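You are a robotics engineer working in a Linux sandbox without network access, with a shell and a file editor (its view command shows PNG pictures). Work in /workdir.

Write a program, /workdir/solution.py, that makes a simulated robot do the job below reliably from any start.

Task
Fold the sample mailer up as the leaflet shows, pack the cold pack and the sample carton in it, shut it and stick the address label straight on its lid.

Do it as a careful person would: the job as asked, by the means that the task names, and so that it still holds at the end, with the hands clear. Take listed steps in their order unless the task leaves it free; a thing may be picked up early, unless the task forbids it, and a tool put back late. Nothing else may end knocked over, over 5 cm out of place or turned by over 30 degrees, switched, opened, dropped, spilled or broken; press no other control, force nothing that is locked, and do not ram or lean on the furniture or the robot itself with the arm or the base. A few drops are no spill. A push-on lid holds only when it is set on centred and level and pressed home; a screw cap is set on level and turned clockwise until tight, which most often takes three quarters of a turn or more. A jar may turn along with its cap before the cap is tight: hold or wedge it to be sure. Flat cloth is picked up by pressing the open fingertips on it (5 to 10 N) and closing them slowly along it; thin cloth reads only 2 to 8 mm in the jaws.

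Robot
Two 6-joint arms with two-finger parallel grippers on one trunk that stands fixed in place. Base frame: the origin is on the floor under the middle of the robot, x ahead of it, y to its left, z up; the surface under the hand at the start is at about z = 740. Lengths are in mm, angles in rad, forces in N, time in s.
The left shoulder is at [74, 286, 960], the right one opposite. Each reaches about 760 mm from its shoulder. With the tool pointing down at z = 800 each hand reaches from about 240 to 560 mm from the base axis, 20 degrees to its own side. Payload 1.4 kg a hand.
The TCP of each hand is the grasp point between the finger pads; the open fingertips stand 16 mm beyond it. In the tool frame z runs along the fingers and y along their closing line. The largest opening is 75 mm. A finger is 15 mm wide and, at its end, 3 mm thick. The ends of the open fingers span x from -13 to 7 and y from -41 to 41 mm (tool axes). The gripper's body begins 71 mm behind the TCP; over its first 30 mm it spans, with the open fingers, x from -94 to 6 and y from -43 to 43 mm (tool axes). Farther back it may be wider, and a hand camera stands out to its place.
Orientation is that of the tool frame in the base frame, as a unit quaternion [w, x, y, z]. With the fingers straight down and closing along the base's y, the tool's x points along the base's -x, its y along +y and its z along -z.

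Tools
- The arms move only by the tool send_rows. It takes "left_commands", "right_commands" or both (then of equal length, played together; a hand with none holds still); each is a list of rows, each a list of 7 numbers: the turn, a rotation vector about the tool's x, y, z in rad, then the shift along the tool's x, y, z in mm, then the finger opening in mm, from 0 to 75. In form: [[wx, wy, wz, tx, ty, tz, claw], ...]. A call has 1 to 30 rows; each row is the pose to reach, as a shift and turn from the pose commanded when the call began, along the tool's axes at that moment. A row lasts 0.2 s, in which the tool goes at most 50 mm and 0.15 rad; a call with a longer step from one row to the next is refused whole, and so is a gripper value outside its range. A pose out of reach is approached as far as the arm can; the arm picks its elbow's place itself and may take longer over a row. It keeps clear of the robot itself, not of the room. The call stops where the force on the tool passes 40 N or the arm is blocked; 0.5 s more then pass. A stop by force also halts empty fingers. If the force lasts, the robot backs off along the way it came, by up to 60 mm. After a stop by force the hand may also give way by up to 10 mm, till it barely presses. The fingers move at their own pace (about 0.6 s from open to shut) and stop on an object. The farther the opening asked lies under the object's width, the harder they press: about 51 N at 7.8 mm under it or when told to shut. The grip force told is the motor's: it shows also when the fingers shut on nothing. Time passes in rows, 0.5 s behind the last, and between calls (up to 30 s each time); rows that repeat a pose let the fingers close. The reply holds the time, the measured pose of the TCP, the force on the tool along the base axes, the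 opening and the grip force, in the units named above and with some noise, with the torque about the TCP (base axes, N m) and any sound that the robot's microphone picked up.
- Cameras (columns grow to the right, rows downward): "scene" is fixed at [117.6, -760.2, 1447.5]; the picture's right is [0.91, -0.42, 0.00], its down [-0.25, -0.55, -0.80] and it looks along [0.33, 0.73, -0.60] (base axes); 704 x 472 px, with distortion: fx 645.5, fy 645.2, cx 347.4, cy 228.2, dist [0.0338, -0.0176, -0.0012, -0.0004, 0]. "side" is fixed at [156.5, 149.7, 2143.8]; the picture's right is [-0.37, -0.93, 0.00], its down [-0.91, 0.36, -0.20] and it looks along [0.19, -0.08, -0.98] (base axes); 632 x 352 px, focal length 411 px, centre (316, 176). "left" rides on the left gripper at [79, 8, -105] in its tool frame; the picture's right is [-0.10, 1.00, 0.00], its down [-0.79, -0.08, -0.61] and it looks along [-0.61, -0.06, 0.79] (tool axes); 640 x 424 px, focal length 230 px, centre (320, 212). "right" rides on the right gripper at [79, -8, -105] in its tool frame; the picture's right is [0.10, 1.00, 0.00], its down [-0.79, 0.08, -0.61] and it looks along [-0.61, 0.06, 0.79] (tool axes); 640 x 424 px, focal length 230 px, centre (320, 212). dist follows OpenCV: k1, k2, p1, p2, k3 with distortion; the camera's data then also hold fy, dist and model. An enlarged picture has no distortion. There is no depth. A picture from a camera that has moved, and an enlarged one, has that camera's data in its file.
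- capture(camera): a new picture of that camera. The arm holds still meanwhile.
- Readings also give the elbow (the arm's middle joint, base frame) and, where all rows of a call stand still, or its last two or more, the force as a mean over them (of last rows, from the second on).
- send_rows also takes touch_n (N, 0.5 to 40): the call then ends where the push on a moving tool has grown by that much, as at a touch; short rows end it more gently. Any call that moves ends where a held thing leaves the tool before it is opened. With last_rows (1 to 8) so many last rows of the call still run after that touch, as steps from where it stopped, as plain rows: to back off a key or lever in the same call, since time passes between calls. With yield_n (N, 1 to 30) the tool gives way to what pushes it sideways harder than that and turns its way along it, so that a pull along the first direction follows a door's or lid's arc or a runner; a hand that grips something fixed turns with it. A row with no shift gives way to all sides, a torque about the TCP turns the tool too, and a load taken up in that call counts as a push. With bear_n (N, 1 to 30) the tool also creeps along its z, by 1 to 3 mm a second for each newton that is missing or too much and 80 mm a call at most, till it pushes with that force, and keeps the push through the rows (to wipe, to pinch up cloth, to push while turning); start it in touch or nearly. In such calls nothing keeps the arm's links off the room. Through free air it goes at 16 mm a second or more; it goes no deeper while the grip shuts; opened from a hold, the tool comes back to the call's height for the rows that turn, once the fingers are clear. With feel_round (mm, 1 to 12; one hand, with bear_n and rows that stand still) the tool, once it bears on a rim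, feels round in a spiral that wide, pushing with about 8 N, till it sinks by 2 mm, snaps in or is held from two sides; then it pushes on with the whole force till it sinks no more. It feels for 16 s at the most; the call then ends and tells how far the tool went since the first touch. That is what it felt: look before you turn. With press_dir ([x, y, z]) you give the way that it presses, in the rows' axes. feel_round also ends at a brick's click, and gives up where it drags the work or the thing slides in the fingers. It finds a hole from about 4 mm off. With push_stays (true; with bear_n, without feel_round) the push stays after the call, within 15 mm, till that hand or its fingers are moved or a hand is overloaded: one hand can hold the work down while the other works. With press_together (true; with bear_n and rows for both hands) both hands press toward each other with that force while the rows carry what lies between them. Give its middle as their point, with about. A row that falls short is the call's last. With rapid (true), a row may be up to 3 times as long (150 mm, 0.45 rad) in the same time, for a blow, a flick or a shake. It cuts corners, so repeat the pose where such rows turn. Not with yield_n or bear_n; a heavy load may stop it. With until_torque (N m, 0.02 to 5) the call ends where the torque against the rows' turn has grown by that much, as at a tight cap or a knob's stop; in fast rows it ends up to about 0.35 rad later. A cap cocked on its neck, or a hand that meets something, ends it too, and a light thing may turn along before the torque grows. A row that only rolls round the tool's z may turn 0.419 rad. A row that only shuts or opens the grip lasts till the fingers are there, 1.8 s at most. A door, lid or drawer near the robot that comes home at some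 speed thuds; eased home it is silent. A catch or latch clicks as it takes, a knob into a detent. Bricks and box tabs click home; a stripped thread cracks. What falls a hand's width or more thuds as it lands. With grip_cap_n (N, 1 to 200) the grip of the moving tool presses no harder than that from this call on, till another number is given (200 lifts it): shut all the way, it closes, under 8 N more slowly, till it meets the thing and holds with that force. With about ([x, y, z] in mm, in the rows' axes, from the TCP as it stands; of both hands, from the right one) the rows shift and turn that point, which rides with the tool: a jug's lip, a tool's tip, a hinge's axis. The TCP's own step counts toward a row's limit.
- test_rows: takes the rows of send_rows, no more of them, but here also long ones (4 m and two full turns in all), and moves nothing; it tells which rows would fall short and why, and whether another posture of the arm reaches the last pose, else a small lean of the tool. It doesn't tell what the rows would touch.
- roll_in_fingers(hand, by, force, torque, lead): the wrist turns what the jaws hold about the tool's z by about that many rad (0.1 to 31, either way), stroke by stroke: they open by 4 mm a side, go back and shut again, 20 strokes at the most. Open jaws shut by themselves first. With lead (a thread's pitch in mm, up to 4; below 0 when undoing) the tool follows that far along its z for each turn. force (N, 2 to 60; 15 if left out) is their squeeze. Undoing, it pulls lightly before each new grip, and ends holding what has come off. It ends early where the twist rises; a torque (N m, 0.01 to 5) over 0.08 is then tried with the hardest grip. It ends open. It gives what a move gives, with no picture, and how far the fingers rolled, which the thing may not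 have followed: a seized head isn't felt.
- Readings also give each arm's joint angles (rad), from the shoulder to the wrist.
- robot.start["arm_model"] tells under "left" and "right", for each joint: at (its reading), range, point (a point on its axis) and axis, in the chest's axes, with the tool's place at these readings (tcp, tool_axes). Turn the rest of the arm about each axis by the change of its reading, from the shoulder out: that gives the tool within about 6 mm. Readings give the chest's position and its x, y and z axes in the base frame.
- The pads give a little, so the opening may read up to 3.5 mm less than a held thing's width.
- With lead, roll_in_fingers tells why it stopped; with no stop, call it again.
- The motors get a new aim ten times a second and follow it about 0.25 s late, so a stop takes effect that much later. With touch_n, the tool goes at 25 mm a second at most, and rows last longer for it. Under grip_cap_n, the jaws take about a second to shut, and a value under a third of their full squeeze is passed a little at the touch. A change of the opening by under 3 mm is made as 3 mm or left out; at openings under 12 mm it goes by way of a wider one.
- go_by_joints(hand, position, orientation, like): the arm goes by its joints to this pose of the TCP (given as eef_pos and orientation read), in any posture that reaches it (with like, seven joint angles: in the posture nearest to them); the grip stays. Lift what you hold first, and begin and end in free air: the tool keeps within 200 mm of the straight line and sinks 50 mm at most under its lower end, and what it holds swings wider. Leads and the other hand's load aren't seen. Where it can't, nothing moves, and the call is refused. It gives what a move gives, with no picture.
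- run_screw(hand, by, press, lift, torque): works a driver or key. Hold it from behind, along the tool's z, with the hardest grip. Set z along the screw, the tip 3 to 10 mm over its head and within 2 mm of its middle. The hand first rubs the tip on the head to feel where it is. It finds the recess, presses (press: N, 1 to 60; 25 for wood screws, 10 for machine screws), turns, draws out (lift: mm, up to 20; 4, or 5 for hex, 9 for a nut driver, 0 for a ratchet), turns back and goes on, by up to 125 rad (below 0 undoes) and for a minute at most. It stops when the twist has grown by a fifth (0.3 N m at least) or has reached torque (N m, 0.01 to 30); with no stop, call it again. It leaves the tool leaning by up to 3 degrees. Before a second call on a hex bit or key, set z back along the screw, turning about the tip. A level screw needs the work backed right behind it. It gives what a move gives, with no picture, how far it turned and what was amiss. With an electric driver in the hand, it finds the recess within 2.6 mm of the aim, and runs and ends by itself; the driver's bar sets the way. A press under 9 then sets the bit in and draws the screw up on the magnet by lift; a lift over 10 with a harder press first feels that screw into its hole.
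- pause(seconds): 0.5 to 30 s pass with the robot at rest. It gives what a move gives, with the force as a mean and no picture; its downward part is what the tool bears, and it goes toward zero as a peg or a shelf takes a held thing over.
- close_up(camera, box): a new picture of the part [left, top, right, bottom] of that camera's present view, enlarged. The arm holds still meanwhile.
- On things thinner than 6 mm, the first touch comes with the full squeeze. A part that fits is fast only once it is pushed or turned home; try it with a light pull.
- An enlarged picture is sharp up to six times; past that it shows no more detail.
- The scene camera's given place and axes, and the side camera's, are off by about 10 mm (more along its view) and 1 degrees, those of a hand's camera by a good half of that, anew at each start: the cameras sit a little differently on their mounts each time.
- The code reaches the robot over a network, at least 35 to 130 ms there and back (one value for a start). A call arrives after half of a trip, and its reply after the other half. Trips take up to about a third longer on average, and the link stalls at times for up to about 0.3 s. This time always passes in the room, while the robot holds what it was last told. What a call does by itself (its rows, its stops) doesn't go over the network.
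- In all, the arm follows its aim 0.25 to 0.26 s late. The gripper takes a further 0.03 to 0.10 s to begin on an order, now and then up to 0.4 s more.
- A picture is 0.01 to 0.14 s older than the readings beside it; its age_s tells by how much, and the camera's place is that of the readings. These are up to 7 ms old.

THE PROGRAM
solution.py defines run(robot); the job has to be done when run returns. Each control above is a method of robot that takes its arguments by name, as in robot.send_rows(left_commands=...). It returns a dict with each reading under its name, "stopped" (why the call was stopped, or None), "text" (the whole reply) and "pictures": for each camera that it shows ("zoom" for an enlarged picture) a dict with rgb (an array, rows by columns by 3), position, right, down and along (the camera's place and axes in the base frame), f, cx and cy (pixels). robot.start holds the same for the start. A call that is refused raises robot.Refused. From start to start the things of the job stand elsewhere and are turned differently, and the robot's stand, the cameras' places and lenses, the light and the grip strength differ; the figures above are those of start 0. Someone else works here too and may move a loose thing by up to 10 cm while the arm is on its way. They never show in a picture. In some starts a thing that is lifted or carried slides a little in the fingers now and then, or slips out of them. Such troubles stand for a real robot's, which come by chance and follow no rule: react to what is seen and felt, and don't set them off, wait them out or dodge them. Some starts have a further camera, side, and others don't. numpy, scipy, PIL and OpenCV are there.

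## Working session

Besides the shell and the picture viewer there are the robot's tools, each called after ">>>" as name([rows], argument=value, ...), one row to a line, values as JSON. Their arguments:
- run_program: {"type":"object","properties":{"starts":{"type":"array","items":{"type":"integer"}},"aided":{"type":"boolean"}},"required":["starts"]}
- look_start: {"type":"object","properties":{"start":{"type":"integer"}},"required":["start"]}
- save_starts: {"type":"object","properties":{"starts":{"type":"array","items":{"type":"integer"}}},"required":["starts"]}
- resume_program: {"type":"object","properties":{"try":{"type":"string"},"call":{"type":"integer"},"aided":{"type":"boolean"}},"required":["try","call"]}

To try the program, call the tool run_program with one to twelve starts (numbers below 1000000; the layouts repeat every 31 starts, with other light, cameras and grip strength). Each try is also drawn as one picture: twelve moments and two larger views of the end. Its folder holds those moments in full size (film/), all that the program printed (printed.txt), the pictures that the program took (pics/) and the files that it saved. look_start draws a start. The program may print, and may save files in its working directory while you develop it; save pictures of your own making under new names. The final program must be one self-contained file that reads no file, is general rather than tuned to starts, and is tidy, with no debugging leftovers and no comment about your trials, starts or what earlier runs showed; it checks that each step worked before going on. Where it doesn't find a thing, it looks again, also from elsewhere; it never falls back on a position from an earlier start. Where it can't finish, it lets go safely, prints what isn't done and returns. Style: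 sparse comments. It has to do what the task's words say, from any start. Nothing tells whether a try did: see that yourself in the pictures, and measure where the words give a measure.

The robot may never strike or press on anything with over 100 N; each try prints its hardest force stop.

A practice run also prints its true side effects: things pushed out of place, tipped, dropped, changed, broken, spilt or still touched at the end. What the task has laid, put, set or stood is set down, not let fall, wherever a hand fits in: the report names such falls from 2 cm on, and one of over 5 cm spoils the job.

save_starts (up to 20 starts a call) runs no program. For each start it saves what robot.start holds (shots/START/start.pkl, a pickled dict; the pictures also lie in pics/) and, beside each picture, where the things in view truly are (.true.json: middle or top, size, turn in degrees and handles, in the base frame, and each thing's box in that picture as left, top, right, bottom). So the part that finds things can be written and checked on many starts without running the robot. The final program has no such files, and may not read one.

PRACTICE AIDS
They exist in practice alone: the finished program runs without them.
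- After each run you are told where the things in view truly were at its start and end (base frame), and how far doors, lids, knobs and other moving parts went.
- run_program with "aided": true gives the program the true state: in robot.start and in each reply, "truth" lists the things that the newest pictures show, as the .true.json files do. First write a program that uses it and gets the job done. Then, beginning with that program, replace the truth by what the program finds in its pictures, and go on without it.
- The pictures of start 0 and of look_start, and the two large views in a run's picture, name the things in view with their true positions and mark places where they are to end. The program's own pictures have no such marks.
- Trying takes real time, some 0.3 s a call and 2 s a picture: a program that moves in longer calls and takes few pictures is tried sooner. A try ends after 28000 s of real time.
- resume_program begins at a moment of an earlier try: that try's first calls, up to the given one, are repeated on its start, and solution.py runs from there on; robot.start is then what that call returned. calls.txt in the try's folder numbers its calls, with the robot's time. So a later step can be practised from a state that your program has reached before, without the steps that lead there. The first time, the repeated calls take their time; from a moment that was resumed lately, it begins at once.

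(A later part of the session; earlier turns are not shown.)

```bash
cd /workdir && cat src/e_fit.py src/f_room.py src/f_way.py
```

```text
# ---------------------------------------------------------------- finding the partly folded mailer

CREASES = list(PANELS)[1:]


def lineage(panel):
    return [] if panel is None else [panel] + lineage(PANELS[panel][0])


def panel_rim(outline):
    """Points on an outline, each with its outward direction."""
    P, D = edge_points([outline], 5)
    return P, np.c_[D[:, 1], -D[:, 0]] * np.sign(cv2.contourArea(np.float32(outline), True))


RIMS = [panel_rim(outline) for *_, outline in PANELS.values()]
CHARTS = [cv2.fillPoly(np.zeros((640, 640), np.uint8), [np.int32(np.round((outline + 320) * 16))], 1, shift=4) for *_, outline in PANELS.values()]
MOVES = np.array([[crease in lineage(panel) for crease in CREASES] for panel in PANELS])


class Outlines:
    """The edges of the mailer's panels that a picture should show, and what it does show across them."""

    def __init__(self, view):
        rgb = cv2.GaussianBlur(view.rgb.astype(np.float32), (0, 0), 0.8)
        self.view, self.red, self.tint = view, rgb[..., 0].copy(), rgb[..., 0] - rgb[..., 2]
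        self.card, self.open = view.mask("card"), view.open()

    def expect(self, frames):
        """The edges' points, the directions across them, their panels, and which of them have no card behind."""
        eye, parts = self.view.pose[:3, 3], []
        for k, (F, (P, N)) in enumerate(zip(frames, RIMS)):
            e = tf(inv(F), eye)
            facing = np.sum((e[:2] - P) * N, 1) > 0
            X, side = np.c_[P, CARD * (facing != (e[2] > CARD / 2))], np.c_[N, 0 * facing]
            across = np.cross(X - e, np.c_[-N[:, 1], N[:, 0], 0 * facing])
            across /= np.linalg.norm(across, axis=1)[:, None]
            across *= np.sign(np.sum(across * (side + (0, 0, 1) * (X[:, 2:] - CARD / 2)), 1))[:, None]
            parts.append((tf(F, X), across @ F[:3, :3].T, np.full(len(P), k)))
        X, N, panel = map(np.concatenate, zip(*parts))
        shown = sample(self.open, self.view.project(X)) > 0.99
        X, N, panel = X[shown], N[shown], panel[shown]
        probes, behind = np.stack([X, X + 3 * N]), []
        for F, chart in zip(frames, CHARTS):
            e, ray = tf(inv(F), eye), (probes - eye) @ F[:3, :3]
            t = (CARD / 2 - e[2]) / (ray[..., 2] + 1e-9)
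            cell = np.clip(e[:2] + t[..., None] * ray[..., :2] + 320.5, 0, 639).astype(int)
            behind.append(np.where((t > 0) & (chart[cell[..., 1], cell[..., 0]] > 0), (t - 1) * np.linalg.norm(ray, axis=-1), np.inf))
        behind = np.array(behind)
        behind[panel, :, np.arange(len(X))] = np.inf
        depth, ground = behind[:, 1].min(0), behind[:, 1].argmin(0)
        normals = np.array([F[:3, 2] for F in frames])
        marked = (depth > 10) | (abs(np.sum(normals[panel] * normals[ground], 1)) < 0.85)
        kept = (behind[:, 0].min(0) > -4) & (depth > -5) & marked
        return X[kept], N[kept], panel[kept], np.isinf(depth[kept])

    def find(self, X, N, outer, reach):
        """For each point, how far across its edge the picture has one, and how clear that is (0 to 1)."""
        s = np.arange(-reach - 3, reach + 3.01, 0.5)
        u = self.view.project(X)
        pixels = u[:, None] + (self.view.project(X + N) - u)[:, None] * s[:, None]
        red, tint, card, free = (sample(image, pixels) for image in (self.red, self.tint, self.card, self.open))
        s, rows = s[6:-6], np.arange(len(X))
        silhouette = (tint[:, 4:-8] - tint[:, 8:-4]) * card[:, :-12] * (1 - card[:, 12:]) / (0.4 * tint.max(1, keepdims=True) + 8)
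        shading = abs(red[:, 4:-8] - red[:, 8:-4]) * card[:, :-12] / (0.3 * red.max(1, keepdims=True) + 8)
        drop = np.where(outer[:, None], silhouette, shading) * (free[:, 12:] > 0.99)
        k = np.clip(np.argmax(drop * (1 - 0.4 * abs(s) / reach), 1), 1, len(s) - 2)
        before, peak, after = drop[rows, k - 1], drop[rows, k], drop[rows, k + 1]
        offset = s[k] + 0.25 * np.clip((before - after) / np.minimum(before - 2 * peak + after, -1e-3), -2, 2)
        return offset, np.clip(1.5 * peak - 0.2, 0, 1) * np.where(outer, 1, 0.6)


def frames_of(M, angles):
    return [M @ frame(panel, angles) for panel in PANELS]


def mailer_points(M, angles):
    """Points on the rims and in the middles of all panels."""
    flat_points = [np.vstack([P[::3], P.mean(0)]) for P, _ in RIMS]
    return np.vstack([tf(F, np.c_[P, 0 * P[:, 0]]) for F, P in zip(frames_of(M, angles), flat_points)])


def search_place(pictures, M, angles, reach, turn):
    """The place near M at which the silhouette fits the card's colour best."""
    steps = np.arange(-reach, reach + 1, 5.0)
    shifts = np.array([(x, y, 0) for x in steps for y in steps])
    edges, options = [], []
    for picture in pictures:
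        X, N, _, outer = picture.expect(frames_of(M, angles))
        every = slice(None, None, 1 + int(outer.sum() / 120))
        if outer.any():
            edges.append((picture, tf(inv(M), np.stack([X - 4 * N, X + 4 * N])[:, outer][:, every])))
    for yaw in np.arange(-turn, turn + 1, 3.0):
        T, scores = M @ pose(rz(yaw)), -np.linalg.norm(shifts, axis=1) / 50 - abs(yaw) / 20
        for picture, probes in edges:
            inside, outside = sample(picture.card, picture.view.project(tf(T, probes)[:, None] + shifts[:, None]))
            scores = scores + np.sum(inside * (1 - outside), 1)
        options.append((scores.max(), shift(*shifts[scores.argmax()]) @ T))
    return best(options)[1]


def search_angle(pictures, M, angles, crease):
    """The angle of a crease at which the edges that move with it are seen best."""
    tried, scores = angles.get(crease, 0) + np.arange(-100, 101, 3.0), []
    tried = tried[(tried > -25) & (tried < 150)]
    for angle in tried:
        frames, score = frames_of(M, {**angles, crease: angle}), -abs(angle - angles.get(crease, 0)) / 25
        for picture in pictures:
            X, N, panel, outer = picture.expect(frames)
            own = MOVES[panel, CREASES.index(crease)]
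            if own.any():
                score += np.sum(picture.find(X[own], N[own], outer[own], 2)[1] - np.where(outer[own], 0.35, 0.17))
        scores.append(score)
    return tried[np.argmax(scores)]


def refine(pictures, M, angles, spreads, reaches):
    """Fits place and angles to the edges; also gives the share of the silhouette that then lies on one."""
    start, count = vec(*[angles.get(c, 0) for c in CREASES]), len(CREASES)
    stiffness = np.r_[1e-4, 1e-4, 1e-3, 1 / spreads ** 2, np.full(3 * len(pictures), 1.0)]
    x = np.zeros(len(stiffness))
    for reach in reaches:
        now = flat(*(M[:2, 3] + x[:2]), yaw_of(M) + x[2])
        frames = frames_of(now, dict(zip(CREASES, start + x[3:3 + count])))
        pivots = np.array([tf(F, (*p, CARD / 2)) for F, (_, p, _, _) in zip(frames, PANELS.values())])[1:]
        axes = np.array([F[:3, :3] @ (d[1], -d[0], 0) for F, (_, _, d, _) in zip(frames, PANELS.values())])[1:]
        rows = []
        for k, picture in enumerate(pictures):
            X, N, panel, outer = picture.expect(frames)
            if len(X):
                own = slice(3 + count + 3 * k, 6 + count + 3 * k)
                J = np.zeros((len(X), len(x)))
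                J[:, :2], J[:, own] = N[:, :2], N
                J[:, 2] = np.radians(np.cross(X - now[:3, 3], N)[:, 2])
                J[:, 3:3 + count] = np.radians(np.sum(np.cross(X[:, None] - pivots, N[:, None]) * axes, -1)) * MOVES[panel]
                rows.append((J, *picture.find(X + x[own], N, outer, reach), outer))
        if not rows:
            return M, angles, 0
        J, offset, clear, outer = map(np.concatenate, zip(*rows))
        step = np.zeros(len(x))
        for softness in (0.6, 0.35, 0.25, 0.25):
            w = 0.3 * clear / (1 + ((offset - J @ step) / (softness * reach + 0.3)) ** 2) ** 2
            step = np.linalg.solve(J.T @ (J * w[:, None]) + np.diag(stiffness), J.T @ (w * offset) - stiffness * x)
        x = x + step
    share = np.sum(outer & (clear > 0.2) & (abs(offset - J @ step) < 1.5)) / (outer.sum() + 20)
    return flat(*(M[:2, 3] + x[:2]), yaw_of(M) + x[2]), dict(zip(CREASES, start + x[3:3 + count])), share


def fit_mailer(views, M, angles, loose, far=False):
    """The mailer's place and angles, of which the loose ones may be far off, and how well they fit (0 to 1)."""
    pictures = [Outlines(view) for view in views]
    if angles["back"] > 20 and angles["left outer"] < 45:
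        loose = {"back", *loose}
    spreads = vec(*[15 if crease in loose else 5 for crease in CREASES])
    M = search_place(pictures, M, angles, *((125, 36) if far else (30, 9)))
    M, rough, _ = refine(pictures, M, angles, spreads, (8, 6, 4))
    for crease in sorted(loose, key=lambda c: (len(lineage(c)), c)):
        rough[crease] = search_angle(pictures, M, {**rough, crease: angles.get(crease, 0)}, crease)
    return refine(pictures, M, {**angles, **{c: rough[c] for c in ("front", "back", *loose)}}, spreads, (8, 6, 4, 3, 2, 2))


# ---------------------------------------------------------------- the room

class Block:
    """An upright box on the table: its pose, its half sizes, its height."""

    def __init__(self, place, half, height):
        self.place, self.half, self.height = place, vec(*half), height

    def beside(self, P):
        """Level distances of points from it, negative inside."""
        d = abs((P[..., :2] - self.place[:2, 3]) @ self.place[:2, :2]) - self.half
        return np.linalg.norm(np.maximum(d, 0), axis=-1) + np.minimum(d.max(-1), 0)

    def solid(self):
        return solid(self.place, (*-self.half, -100), (*self.half, self.height))


class Room:
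    """What the hands and the blank have to keep clear of."""

    def __init__(self):
        self.blocks = {"feeder": Block(flat(500, -340, 0), (270, 280), 80), "leaflet": Block(flat(800, 0, 0), (160, 500), 260)}
        self.edge = flat(250, 0, 0)

    def inland(self, P):
        return (P - self.edge[:2, 3]) @ self.edge[:2, 0]

    def solids(self, but=None):
        return [BEAM] + [block.solid() for name, block in self.blocks.items() if name != but]


# ---------------------------------------------------------------- pushing the flat blank

CENTRE, SPREAD = vec(0, 58), 150.0
# Seats for a fingertip in the outline: the place, the open side, how far off it a push may point.
SEATS = [((0, -117), -90, 55), ((0, 298), 90, 10)] + [
    ((s * x, y), 90 + s * (side - 90), cone) for s in (-1, 1) for (x, y), side, cone in (
        ((147, -66), -45, 55), ((147, 66), 45, 55), ((103, 126), 20, 80), ((80, 238), 35, 45), ((200, -60), -90, 10),
        ((200, 60), 90, 10), ((226, 0), 0, 10), ((79, 262), 0, 10), ((138, 192), 0, 10), ((70, -127), -90, 10))]
RIM = edge_points([OUTLINE], 22, 4)[0]


def carried(states, points):
    """Points of the blank for states (x, y, yaw in rad)."""
    c, s = np.cos(states[..., 2:]), np.sin(states[..., 2:])
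    return np.stack([states[..., :1] + c * points[..., 0] - s * points[..., 1],
                     states[..., 1:2] + s * points[..., 0] + c * points[..., 1]], -1)


def strokes():
    """Every push: its seat, the seat's open side, and the blank's path in its own frame."""
    seats, sides, paths = [], [], []
    for point, side, cone in SEATS:
        for off in np.linspace(-cone, cone, 3 + 2 * int(cone / 20)):
            f, r = rz(side + 180 + off)[:2, 0], np.subtract(point, CENTRE)
            w = (r[0] * f[1] - r[1] * f[0]) / SPREAD ** 2 + 1e-7
            pole = CENTRE + vec(-f[1], f[0]) / w
            speed = abs(w) * np.linalg.norm(point - pole)
            for length in (10, 20, 35, 60, 100, 160, 240)[:7 if cone > 10 else 5]:
                a = np.linspace(0, 1, 7) * length * w / speed
                turned = carried(np.c_[0 * a, 0 * a, a], pole[None])[:, 0]
                seats.append(point), sides.append(rz(side)[:2, 0]), paths.append(np.c_[pole - turned, a])
    return np.array(seats, float), np.array(sides), np.array(paths)


def plan_strokes(room, M, goal, depth=5, width=30):
    """First strokes of the best ways found to push the blank from M to goal, the best one first."""
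    seats, sides, paths = strokes()
    target = vec(*tf(goal, (*CENTRE, 0))[:2], np.radians(yaw_of(goal)))

    def crowding(states):
        rim = carried(states, RIM)
        total = np.maximum(0, 55 - room.inland(carried(states, CENTRE[None])[..., 0, :])) / 10
        for block in room.blocks.values():
            total = total + np.maximum(0, 14 - block.beside(rim).min(-1)) / (10 if block.height > 40 else 25)
        return total

    def remainder(states):
        away = np.linalg.norm(carried(states, CENTRE[None])[..., 0, :] - target[:2], axis=-1)
        off = np.hypot(away, 150 * wrap(states[..., 2] - target[2], 2 * np.pi))
        return off / 60 + 1.5 * np.clip((off - 6) / 10, 0, 1)

    states, spent, first = vec(*M[:2, 3], np.radians(yaw_of(M)))[None], np.zeros(1), None
    least = np.full(len(paths), np.inf)
    for _ in range(depth):
        ways = np.concatenate([carried(states[:, None], paths[None, ..., :2]), (states[:, None, None, 2] + paths[..., 2])[..., None]], -1)
        tips = np.concatenate([carried(ways[:, :, 0], (seats + 24 * sides)[None, :, None]),
                               carried(ways[:, :, ::2], seats[None, :, None, None])[..., 0, :]], 2)
        reach = np.min([np.maximum(abs(np.linalg.norm(tips - shoulder(h)[:2], axis=-1) - 380).max(-1), 110) for h in HANDS], 0)
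        fit = (reach < 190) & (room.inland(tips).min(-1) > 14) & (tips[..., 0].min(-1) > 228)
        for block in room.blocks.values():
            fit &= block.beside(tips).min(-1) > (50 if block.height > 40 else 24)
        node, stroke = np.nonzero(fit)
        ends = ways[node, stroke, -1]
        cost = spent[node] + 0.6 + (reach[node, stroke] - 110) / 200
        kept = np.argsort(cost + remainder(ends))[:25 * width]
        node, stroke, ends, cost = node[kept], stroke[kept], ends[kept], cost[kept]
        cost += np.maximum(0, crowding(ways[node, stroke, 2::2]).max(-1) - 0.9 * crowding(states)[node])
        origin = stroke if first is None else first[node]
        np.minimum.at(least, origin, cost + remainder(ends))
        order = np.argsort(cost + remainder(ends))
        cells = np.round(ends[order] / (25, 25, 0.15))
        kept = order[np.sort(np.unique(cells, axis=0, return_index=True)[1])[:width]]
        states, spent, first = ends[kept], cost[kept], origin[kept]
    return [(seats[k], sides[k], paths[k]) for k in np.argsort(least)[:12] if np.isfinite(least[k])]


def reaching(hand, point, roll):
    """A tip pose at a point near the table, leaning outward as far as its distance asks."""
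    d = point[:2] - shoulder(hand)[:2]
    return tool(point, np.degrees(np.arctan2(d[1], d[0])), np.clip((np.linalg.norm(d) - 370) / 5, 0, 42), roll)


def stroke_poses(room, M, seat, side, path):
    """The hand that suits a stroke best and its poses: above, down, seated, along. None if neither can."""
    points = [(*(seat + 24 * side), 70), (*(seat + 24 * side), -1)] + [(*p, -1) for p in carried(path, seat[None])[:, 0]]
    options = []
    for hand in HANDS:
        for roll in range(-90, 91, 30):
            poses = [reaching(hand, p, roll) @ shift(3 * abs(roll) / 90, 0, 0) for p in tf(M, points)]
            if inverse(hand, poses[1]) is not None:
                options.append((ease(hand, poses, room.solids(), hull(0)) - abs(roll) / 900 - np.linalg.norm(poses[4][:3, 3] - shoulder(hand)) / 2000, hand, poses))
    return max((o for o in options if o[0] > -0.15), key=lambda o: o[0], default=(0, None, None))[1:]


def overlook(solids, hand, point, height=130):
    """A pose from which the hand's camera sees the point well, or None where there is no room for one."""
    d = point[:2] - shoulder(hand)[:2]
    options = [(-9, None)]
    for pitch in range(0, 46, 9):
        for turn in (0, -25, 25, -50, 50):
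            T = tool((0, 0, 0), np.degrees(np.arctan2(d[1], d[0])) + turn, pitch)
            C = T @ camera_mount(hand)
            gaze = C[:3, 2] - 0.25 * C[:3, 1]
            T[:3, 3] = point + vec(0, 0, height) - (C[:3, 3] - gaze * (height + C[2, 3]) / gaze[2]) * (1, 1, 0)
            if margin(hand, T) > 0.05 and distances(body(hand, inverse(hand, T), hull(60)), solids) > 25:
                options.append((ease(hand, [T], solids, hull(60)) - pitch / 150 - abs(turn) / 200, T))
    return best(options)[1]


# ---------------------------------------------------------------- ways through free air

def solid(T, low, high):
    """A box between two corners in the frame T: the inverse of its middle's pose, and its half sizes."""
    low, high = vec(*low), vec(*high)
    return inv(T @ shift(*(low + high) / 2)), abs(high - low) / 2


BEAM = solid(np.eye(4), (-75, -436, 805), (170, 436, 865))
TABLETOP = solid(np.eye(4), (0, -900, 600), (1200, 900, TABLE))


def mailer_solids(M, angles):
    return [solid(M @ frame(name, angles), (*outline.min(0), 0), (*outline.max(0), CARD)) for name, (*_, outline) in PANELS.items()]


def body(hand, q, points):
    """Points of the tip frame, and some on the wrist and forearm, in the base frame."""
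    frames = links(hand, q)[0]
    wrist = [(x, y, z) for x in (230, 325) for y in (-38, 38) for z in (220, 290, 360)]
    forearm = [(x, y, z) for x in range(50, 250, 45) for y in (-35, 35) for z in (290, 360)]
    return np.vstack([tf(frames[-1] @ pose(DOWN, (221, 0, 67.7)), points), tf(frames[3], wrist), tf(frames[2], forearm)])


def distances(points, solids):
    """For each cloud of points, its least distance from the boxes, negative inside."""
    least = np.full(points.shape[:-2], np.inf)
    for F, half in solids:
        d = abs(tf(F, points)) - half
        least = np.minimum(least, (np.linalg.norm(np.maximum(d, 0), axis=-1) + np.minimum(d.max(-1), 0)).min(-1))
    return least


def ease(hand, poses, solids, points):
    """1 where the joints and these points of the hand have ample room in all poses, under 0 where they have none."""
    joints = (min(margin(hand, T) for T in poses) - 0.05) / 0.3
    return joints if joints < 0 else min(1, joints, distances(np.array([tf(T, points) for T in poses]), solids).min() / 25)


def plan_way(hand, A, B, solids, gap, load=None):
    """Poses to swing through from A to B that leave room to the solids, B the last."""
    points = hull(gap) if load is None else np.vstack([hull(gap), load])
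    rng = np.random.default_rng(1)
    a, b = inverse(hand, A), inverse(hand, B)
    if a is None or b is None:
        raise Trouble(f"the {hand} hand does not reach {B[:3, 3].round()}")
    vias = [shift(dx, 0, dz) @ T @ shift(0, 0, -back) for T in (A, B) for dx, dz, back in (
        (0, 0, 40), (0, 0, 90), (0, 40, 0), (0, 100, 0), (0, 180, 0), (-70, 40, 0), (0, 60, 60))]
    vias += [shift(*rng.normal((-20, 60 * SIDE[hand], 70), 80)) @ between(A, B, rng.uniform()) for _ in range(70)]
    nodes = np.array([a, b] + [inverse(hand, T) for T in vias + [park(hand)] if margin(hand, T) > 0.08])
    room = distances(np.array([body(hand, q, points) for q in nodes]), solids)
    kept = np.r_[0, 1, 2 + np.flatnonzero(room[2:] > min(20, room[:2].min() + 5))]
    nodes, room = nodes[kept], np.minimum(room[kept], 28)
    tips = np.array([forward(hand, q)[:3, 3] for q in nodes])
    cost = np.maximum(np.linalg.norm(tips - tips[:, None], axis=-1), 250 * abs(nodes - nodes[:, None]).max(-1)) + 30
    checked = set()
    while True:
        before = dijkstra(cost, indices=0, return_predecessors=True)[1]
        way = [1]
        while way[0] != 0:
            way.insert(0, before[way[0]])
        fresh = [(i, j) for i, j in zip(way, way[1:]) if (i, j) not in checked]
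        if not fresh or len(checked) > 500:
            return [forward(hand, nodes[i]) for i in way[1:]]
        for i, j in fresh:
            s = np.linspace(0, 1, int(cost[i, j] / 18) + 2)
            left = distances(np.array([body(hand, nodes[i] + t * (nodes[j] - nodes[i]), points) for t in s]), solids)
            wanted = np.minimum(28, 0.15 * cost[i, j] * np.minimum(s, 1 - s) + np.where(s < 0.5, room[i], room[j]) - 3)
            cost[i, j] = cost[j, i] = cost[i, j] + 3 * np.sum(np.maximum(0, wanted - left) ** 2)
            checked |= {(i, j), (j, i)}
```

```bash
cd /workdir && cat src/g_bench.py src/h_setup.py
```

```text
# ---------------------------------------------------------------- working on the mailer

# N mm a degree that the creases take while they spring.
STIFF = {"front": 5.5, "back": 5.5, "lid": 4.7, "tuck": 4.4, "ear": 1.7, "outer": 3.5, "top": 3.5, "inner": 3.5, "wing": 3.2}
FINGER = np.array([(x, s * (3 + 0.2 * d), -d) for d in range(0, 50, 2) for s in (-1, 1) for x in (7, 0, -8 - 0.2 * d)], float)


def insisting(failure, tries=3):
    """Makes a step that tells whether it has worked be repeated until it has."""
    def wrap_step(step):
        @functools.wraps(step)
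        def repeated(*args):
            for _ in range(tries):
                with contextlib.suppress(Miss):
                    if step(*args):
                        return
            raise Trouble(failure)
        return repeated
    return wrap_step


def other(hand):
    return HANDS[hand == "left"]


def hinged(y, angle):
    return about((0, y, 0), rx(angle))


def against(panel, angles, x, y, *attitude):
    """The pose in which the shut fingers touch the panel's outer face at this place."""
    T = tool(spot(panel, angles, x, y, 0), *attitude)
    F = frame(panel, angles)
    points, outline = tf(inv(F) @ T, FINGER), PANELS[panel][3].astype(np.float32)
    depth = max([z for x, y, z in points if cv2.pointPolygonTest(outline, (x, y), False) >= 0], default=0)
    return shift(*(-depth * F[:3, 2])) @ T


class Bench:
    """Moves given in the mailer's frame for the left hand; the right hand makes their mirror image."""

    def __init__(self, robot):
        self.rig, self.room = Rig(robot), Room()
        self.M, self.angles = None, dict.fromkeys(CREASES, 0.0)
        self.survey, self.things = Survey(self.rig), {}
        self.stages, self.sites, self.swept, self.watching = None, None, None, set()
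        self.pull = 2.0

    def moment(self, crease, angle):
        """What it takes to bend a crease this far from where it rests."""
        return STIFF[crease.split()[-1]] * max(0, min(angle - self.angles[crease], 0.443 * angle + 5))

    def bent(self, crease, angle):
        """Notes the set that a crease keeps after being bent this far."""
        self.angles[crease] = max(self.angles[crease], 0.557 * (angle - 9))

    def axes(self, hand):
        return self.M[:3, :3] * (SIDE[hand], 1, 1)

    def place(self, hand, T):
        return self.M @ for_hand(hand, T)

    def tip(self, hand):
        return for_hand(hand, inv(self.M) @ self.rig.tip(hand))

    def goal(self, hand):
        return for_hand(hand, inv(self.M) @ self.rig.arms[hand].goal)

    def gap(self, hand):
        return self.rig.arms[hand].gap

    def pinches(self, hand):
        """Whether the shut fingers have card between them."""
        return self.rig.arms[hand].claw == 0 and 1 < self.gap(hand) < 12

    def do(self, hand, legs, free=False, braced=False, **options):
        """Follows legs; when braced, the other hand pushes back as it holds the mailer."""
        legs = [(None if T is None else self.place(hand, T), step, self.axes(hand) @ force, claw, hold)
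                for T, step, force, claw, hold in legs]
        return self.rig.follow(hand, legs, free, other(hand) if braced else None, **options)

    def solids(self, hand, but=None):
        """All that this hand has to keep clear of."""
        return [TABLETOP] + self.room.solids(but) + mailer_solids(self.M, self.angles) + self.rig.arms[other(hand)].solids()

    def carry(self, hand, T, load=None, claw=None):
        """Takes the hand through free air to a pose given in the base frame; tells whether it has got there."""
        arm, idle, self.watching = self.rig.arms[hand], self.watching - {hand}, set()
        for watcher in idle:
            self.travel(watcher, park(watcher))
        if arm.astray:
            with contextlib.suppress(self.rig.robot.Refused):
                self.rig.jump(hand, arm.goal)
        gap = round(max(arm.gap, claw or 0))
        way = plan_way(hand, arm.goal, T, self.solids(hand), gap, load)
        return self.rig.follow(hand, [to(P, 0, claw=claw) for P in way] + [to()], free=True)

    def travel(self, hand, T, claw=None):
        there = max(apart(T, self.rig.arms[hand].goal)) < 0.01 and claw in (None, self.rig.arms[hand].claw)
        if not (there or self.carry(hand, T, claw=claw) or self.carry(hand, T, claw=claw)):
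            raise Trouble(f"the {hand} hand was stopped on its way")

    def approach(self, hand, claw, start, *legs):
        """Travels to a pose in the mailer's frame and goes on from there, still in free air."""
        self.travel(hand, self.place(hand, start), claw)
        if not self.do(hand, legs, free=True) or apart(self.tip(hand), self.goal(hand))[0] > 12:
            self.do(hand, [to(leg[0], 12) for leg in legs[-2::-1] if leg[0] is not None] + [to(start, 15)])
            self.look([hand])
            raise Miss(f"something is in the {hand} hand's way")

    def eased(self, hand):
        """Legs that take the push off."""
        return [to(force=self.axes(hand).T @ self.rig.arms[hand].force * 0.4), to()]

    @insisting("the mailer could not be held down")
    def hold(self, hand, T, force):
        """Sets the shut fingers down at T and bears on it."""
        self.lift_off(hand)
        self.approach(hand, 0, raised(T, 45), to(raised(T, 12), 20))
        return self.do(hand, [to(T, 4), to(force=-force / 2 * UP), to(force=-force * UP, hold=1)])

    def lift_off(self, hand, height=30):
        if self.rig.arms[hand].force.any():
            self.do(hand, self.eased(hand) + [to(raised(self.goal(hand), height), 12)])

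    def let_go(self, hand, claw=30, distance=75):
        self.do(hand, self.eased(hand) + [to(claw=claw, hold=3), to(backed(self.goal(hand), distance), 12)], grip_cap_n=200)

    def sweep(self, hand, stages, step=5):
        """Follows stages of (pose, panel axes, push in those axes), adding what the push falls short."""
        extra = np.zeros(3)
        for stage in stages:
            self.do(hand, [to(T, step, R @ (push + extra)) for T, R, push in stage], braced=True)
            _, R, push = stage[-1]
            short = R.T @ self.axes(hand).T @ self.rig.shortfall(hand)
            extra = np.clip(extra + 0.8 * short, (-2, -2, -0.6 * push[2]), (2, 2, 2 + 0.6 * push[2]))

    def next_site(self):
        self.sites.pop(0)
        return self.sites[0]

    def off_next_site(self):
        distance, turn = apart(self.M, self.sites[1])
        return distance > 18 or turn > 0.1

    def move_on(self, hand, press=12):
        """Slides the mailer to the site of the next stage with the hand that holds it."""
        site = self.next_site()
        for _ in range(2):
            distance, turn = apart(self.M, site)
            if distance > 9 or turn > 0.05:
                self.travel(other(hand), park(other(hand)))
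                grip = pose(self.goal(hand)[:3, :3], self.tip(hand)[:3, 3])
                there = for_hand(hand, inv(self.M) @ site @ for_hand(hand, grip))
                self.do(hand, [to(force=-UP), to(there, 7, -UP), to(force=-press * UP, hold=1)])
                self.M = site
                self.look([other(hand)])

    def lookout(self, hand, headings=(15, 30, 0, 45)):
        """Takes the hand to where its camera sees the mailer from the side and above."""
        options = []
        for k, heading in enumerate(headings):
            for back, height in ((105, 215), (140, 200), (70, 250)):
                T = self.place(hand, shift(0, 20, 0) @ pose(rz(heading)) @ tool((-back, 0, height), 0, 22))
                options.append((ease(hand, [T], self.solids(hand), hull(60)) - k / 30 - abs(back - 105) / 700, T))
        T, watching, self.watching = best(options)[1], self.watching, set()
        if apart(T, self.rig.arms[hand].goal)[0] > 30:
            self.travel(hand, T, 60)
        self.watching = watching | {hand}

    def pictures(self, room):
        points = np.vstack([mailer_points(self.M, self.angles) + d for d in room * np.vstack([np.eye(3), -np.eye(3)[:2]])])
        return [view for view in (self.rig.zoom(name, points) for name in (*HANDS, *self.rig.mounts)) if view]

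    def look(self, hands, *loose):
        """Finds the mailer's place and angles anew; the hands named are free to go and look.

        With no hand free, unclear pictures leave all as it was expected.
        """
        for far, headings in ((False, (15, 30, 0, 45)), (True, (15, 30, 0, 45)), (True, (60, 75, 45))):
            for hand in hands:
                self.lookout(hand, headings)
            M, angles, share = fit_mailer(self.pictures(130 if far else 35), self.M, self.angles, loose, far)
            if share > 0.52:
                self.M, self.angles = M, angles
            if share > 0.52 or not hands:
                return
        raise Trouble("the mailer does not lie as expected")


class StandIn:
    """A rig that moves nothing, on which all goes well, and which notes the poses asked of it."""

    def __init__(self):
        self.arms, self.poses, self.heard = {hand: Arm(hand) for hand in HANDS}, [], ""
        for hand, arm in self.arms.items():
            arm.goal = park(hand)

    def follow(self, hand, legs, *_, **__):
        arm = self.arms[hand]
        for T, _, force, claw, _ in legs:
            arm.goal, arm.claw = arm.goal if T is None else T, arm.claw if claw is None else claw
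            arm.force, arm.gap, self.heard = force, max(arm.claw, CARD), "click"
            if not any(h == hand and max(apart(P, arm.goal) * vec(1, 100)) < 14 for h, P, _ in self.poses):
                self.poses.append((hand, arm.goal, round(arm.claw)))
        return True

    def tip(self, hand):
        return self.arms[hand].goal

    def shortfall(self, hand):
        return np.zeros(3)

    def settle(self, *_):
        pass


class Rehearsal(Bench):
    """Goes through the folding without the robot, to learn the poses of each stage and the room that it takes."""

    def __init__(self, steps):
        self.rig, self.M, self.angles = StandIn(), np.eye(4), dict.fromkeys(CREASES, 0.0)
        self.stages = [(self.rig.poses, mailer_points(self.M, self.angles))]
        for step in steps:
            step(self)

    def next_site(self):
        self.rig.poses = [(hand, arm.goal, round(arm.claw)) for hand, arm in self.rig.arms.items() if arm.force.any()]
        self.stages.append((self.rig.poses, mailer_points(self.M, self.angles)))
        return self.M

    def off_next_site(self):
        return True

    def travel(self, hand, T, claw=None):
        self.rig.follow(hand, [to(T, claw=claw)])

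    def lookout(self, *_):
        pass

    def look(self, *_):
        pass


# ---------------------------------------------------------------- making ready

LABEL, GOODS = "address label", ("cold pack", "sample carton")


def calibrate(b, count):
    """Measures arms and cameras on the blank where it lies; tells whether it has lain still meanwhile."""
    b.survey.moved(b.M)
    b.survey.add_fixed()
    for hand in HANDS:
        b.survey.tour(hand, count, b.solids(hand))
        b.travel(hand, park(hand))
    b.survey.add_fixed()
    if not b.survey.solve():
        return False
    b.M = b.survey.blank()
    return True


def views_of_table(b):
    views = [b.rig.look(name) for name in b.rig.mounts]
    for hand in HANDS:
        b.travel(hand, aimed((300, 130 * SIDE[hand], 910), -75 * SIDE[hand], 10), 60)
        views.append(b.rig.look(hand))
        b.travel(hand, park(hand))
    return views


@insisting("the flat mailer could not be found")
def find_mailer(b):
    b.M = search_blank(b.rig.lenses.values() if b.M is None else views_of_table(b))[1]
    return calibrate(b, 6)


def note(b, name, T):
    _, length, width, height = THINGS[name]
    place = flat(*T[:2, 3], wrap(yaw_of(T) + 90, 180) - 90)
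    b.things[name] = raised(place, height)
    if name == LABEL:
        b.room.blocks["feeder"] = Block(place @ shift(0, 61, 0), (60, 59), height)
    else:
        b.room.blocks[name] = Block(place, (length / 2, width / 2), 2 * height)


def likely_places(b, hand, name, views):
    """Where to look for a thing: where it was last seen, round that, where other pictures show it, then all over."""
    if name in b.things:
        last = b.things[name][:2, 3]
        yield from (last + out * unit(last - shoulder(hand)[:2]) for out in (0, -80, 80))
        b.travel(hand, park(hand))
        views = [b.rig.look(camera) for camera in b.rig.mounts]
    yield from (T[:2, 3] for T in (sighting(view, name) for view in views) if T is not None)
    yield from (vec(x, y * SIDE[hand]) for y in (330, 500, 160, 0) for x in (300, 450, 600))


def find(b, name, views=()):
    """Finds a loose thing and measures its pose from close by."""
    hand = "right" if name == LABEL else "left"
    for place in likely_places(b, hand, name, views):
        for _ in range(3):
            above = overlook(b.solids(hand), hand, vec(*place, TABLE + THINGS[name][3]), 110)
            if above is None:
                break
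            b.travel(hand, above, 60)
            T = sighting(b.rig.look(hand), name)
            if T is None:
                break
            if np.linalg.norm(T[:2, 3] - place) < 45:
                return note(b, name, T)
            place = T[:2, 3]
    raise Trouble(f"the {name} could not be found")


def survey_room(b):
    for hand in HANDS:
        b.rig.jump(hand, park(hand))
    find_mailer(b)
    views = views_of_table(b)
    clear, edge = find_leaflet(views)
    if clear > 0.15:
        b.room.blocks["leaflet"] = Block(edge @ shift(150, 0, 0), (150, 240), 260)
    clear, edge = find_table_edge(views)
    if clear > 0.1:
        b.room.edge = edge
    find(b, LABEL, views)
    b.travel("right", park("right"))
    for name in GOODS:
        find(b, name, views)


def rate_site(room, poses, mailer, M):
    """About 1 where the joints, the arms and the mailer all have ample room with the mailer at M, under 0 where not."""
    joints = (min(margin(hand, M @ T) for hand, T, _ in poses) - 0.05) / 0.25
    if joints < 0:
        return joints - 2
    arms = np.vstack([body(hand, inverse(hand, M @ T), hull(claw)) for hand, T, claw in poses])
    fixed = [block.solid() for name, block in room.blocks.items() if name not in GOODS]
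    rates = np.minimum(1, [joints, distances(arms, fixed) / 28, distances(arms, [BEAM]) / 25, distances(mailer, fixed) / 18 + 0.2,
                           room.inland(tf(M, (0, -85, 0))[:2]) / 20])
    return rates.min() + rates.mean() / 3 - abs(yaw_of(M) + 90) / 200


def slid(mailer, before, after):
    return np.vstack([tf(between(before, after, s), mailer) for s in (0.33, 0.67, 1)])


def note_swept(b):
    """Notes what hands and mailer will sweep over near the table."""
    swept = []
    for (poses, mailer), before, site in zip(b.stages, b.sites[:1] + b.sites, b.sites):
        swept += [slid(mailer, before, site)] + [tf(site @ T, hull(claw)) for _, T, claw in poses]
    b.swept = np.vstack([points[points[:, 2] < TABLE + 32] for points in swept])


def choose_sites(b):
    """Finds the best place for each stage of the folding."""
    places = [flat(x, y, yaw) for x in range(345, 436, 15) for y in range(-60, 221, 20) for yaw in (-100, -90, -80)]
    b.stages = Rehearsal([raise_walls, fold_ears, roll_sides, fold_flaps, shut_lid]).stages

    def rate(k, before, M):
        return rate_site(b.room, b.stages[k][0], slid(b.stages[k][1], before, M), M) - apart(before, M)[0] / 1500

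    b.sites = 2 * [best((min(rate(0, M, M), rate(1, M, M)) + 0.2 * np.clip(rate(2, M, M), 0, 1), M) for M in places)[1]]
    for k in range(2, len(b.stages)):
        b.sites.append(best((rate(k, b.sites[-1], M) + 0.1 * (M is b.sites[-1]), M) for M in places)[1])
    note_swept(b)


GRIP = tool((3, 0, -6), 0, 29)


def grasp(b, T, solids):
    """How easy the better grasp of a thing at T is, and the thing's pose turned to suit it."""
    turned = [T @ pose(rz(flip)) for flip in (0, 180)]
    return best((ease("left", [P @ GRIP, raised(P @ GRIP, 60)], solids, hull(75, 24)), P) for P in turned)


def free_spot(b, name):
    """The best move of a thing, in a straight line over the table, to where it is out of the way and easy to grasp."""
    T, block = b.things[name], b.room.blocks[name]
    rim = np.pad(edge_points([rectangle(-1, 1, -1, 1) * block.half], 10)[0], ((0, 0), (0, 1)))
    others = [beside for key, beside in b.room.blocks.items() if key != name]
    blank, options = mailer_points(b.M, b.angles), []
    for x in range(280, 640, 20):
        for y in np.arange(max(520, *(b.things[good][1, 3] for good in GOODS)), 180, -20):
            move = shift(x - T[0, 3], y - T[1, 3], 0)
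            way = [Block(between(block.place, move @ block.place, s), block.half, 0) for s in np.linspace(0.2, 1, 9)]
            rims = np.array([tf(step.place, rim) for step in way])
            passing = min(*(beside.beside(rims).min() for beside in others), *(step.beside(blank).min() for step in way))
            room = min(beside.beside(rims[-1]).min() for beside in others)
            if b.room.inland(rims[-1, :, :2]).min() > 15:
                options.append((200 * min(0.6, grasp(b, move @ T, b.room.solids(name))[0]) + 6 * min(passing, 15) + 2 * min(room, 40)
                                + 5 * min(way[-1].beside(b.swept).min(), 30) - np.linalg.norm(move[:3, 3]) / 8, move))
    return best(options)[1]


def slide(b, name, move):
    """Slides a thing over the table with the fingertips on its top."""
    top = b.things[name][:3, 3] + THINGS[name][3] * UP
    poses = [reaching("left", top + s * move[:3, 3], 0) for s in np.linspace(0, 1, 5)]
    drag = 2.5 * unit(move[:3, 3])
    b.travel("left", raised(poses[0], 45), 0)
    b.rig.follow("left", [to(raised(poses[0], 10), 15)], free=True)
    b.rig.follow("left", [to(poses[0], 4), to(force=-5 * UP, hold=1), *[to(P, 8, drag - 5 * UP) for P in poses[1:]],
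                          to(force=-2 * UP), to(), to(raised(poses[-1], 40), 15)])
    note(b, name, move @ b.things[name])
    find(b, name)


def well_placed(b, name):
    return b.room.blocks[name].beside(b.swept).min() > 14 and grasp(b, b.things[name], b.room.solids(name))[0] > 0.25


def clear_goods(b):
    """Slides the goods out of the way of the folding, and to where the hand can take them."""
    for name in 3 * sorted(GOODS, key=lambda good: -b.things[good][1, 3]):
        if not well_placed(b, name):
            move = free_spot(b, name)
            if np.linalg.norm(move[:3, 3]) > 12:
                slide(b, name, move)


@insisting("the flat mailer was lost from sight")
def locate_blank(b, hand):
    above = overlook(b.solids(hand), hand, tf(b.M, (0, 30, 0)))
    b.travel(hand, park(hand) if above is None else above, 60)
    view = b.rig.look(hand)
    found = find_blank(view, b.M)
    b.M = levelled(view.pose @ found[0]) if found else search_blank(views_of_table(b))[1]
    return found is not None


def drag(b, hand, poses):
    """Draws the fingertip along the table, pulling as hard as that takes."""
    for A, B in zip(poses, poses[1:]):
        way = unit((B - A)[:3, 3])
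        for _ in range(4):
            b.rig.follow(hand, [to(B, 9, b.pull * way - 2.5 * UP)])
            b.pull = np.clip(b.pull + 0.8 * b.rig.shortfall(hand) @ way, 0.5, 8)
            if (B - b.rig.tip(hand))[:3, 3] @ way < (2 if B is poses[-1] else 8):
                break


def push_blank(b):
    """Makes the first stroke of the best way to the site."""
    for seat, side, path in plan_strokes(b.room, b.M, b.sites[1]):
        hand, poses = stroke_poses(b.room, b.M, seat, side, path)
        if hand:
            break
    else:
        raise Trouble("the flat mailer cannot be pushed into place")
    b.travel(other(hand), park(other(hand)))
    b.travel(hand, poses[0], 0)
    b.rig.follow(hand, [to(raised(poses[1], 14), 20), to(poses[1], 5)], free=True)
    b.M = b.M @ flat(*path[-1, :2], np.degrees(path[-1, 2]), 0)
    b.rig.follow(hand, [to(force=-3.5 * UP)])
    drag(b, hand, poses[1:])
    clear = shift(*8 * b.M[:3, :2] @ side) @ poses[-1]
    b.rig.follow(hand, [to(clear, 8), to(raised(clear, 60), 20)])
    locate_blank(b, hand)


def on_site(b, within):
    distance, turn = apart(b.M, b.sites[1])
    return distance < within and 160 * turn < within


@insisting("the flat mailer does not come into place", 4)
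def place_blank(b):
    clear_goods(b)
    locate_blank(b, "left")
    for within in range(10, 40, 2):
        if not on_site(b, within):
            push_blank(b)
    if not on_site(b, 45):
        return False
    b.sites[0] = b.M
    note_swept(b)
    for name in GOODS:
        find(b, name)
    clear_goods(b)
    b.travel("left", park("left"))
    return calibrate(b, 2) and on_site(b, 50)
```

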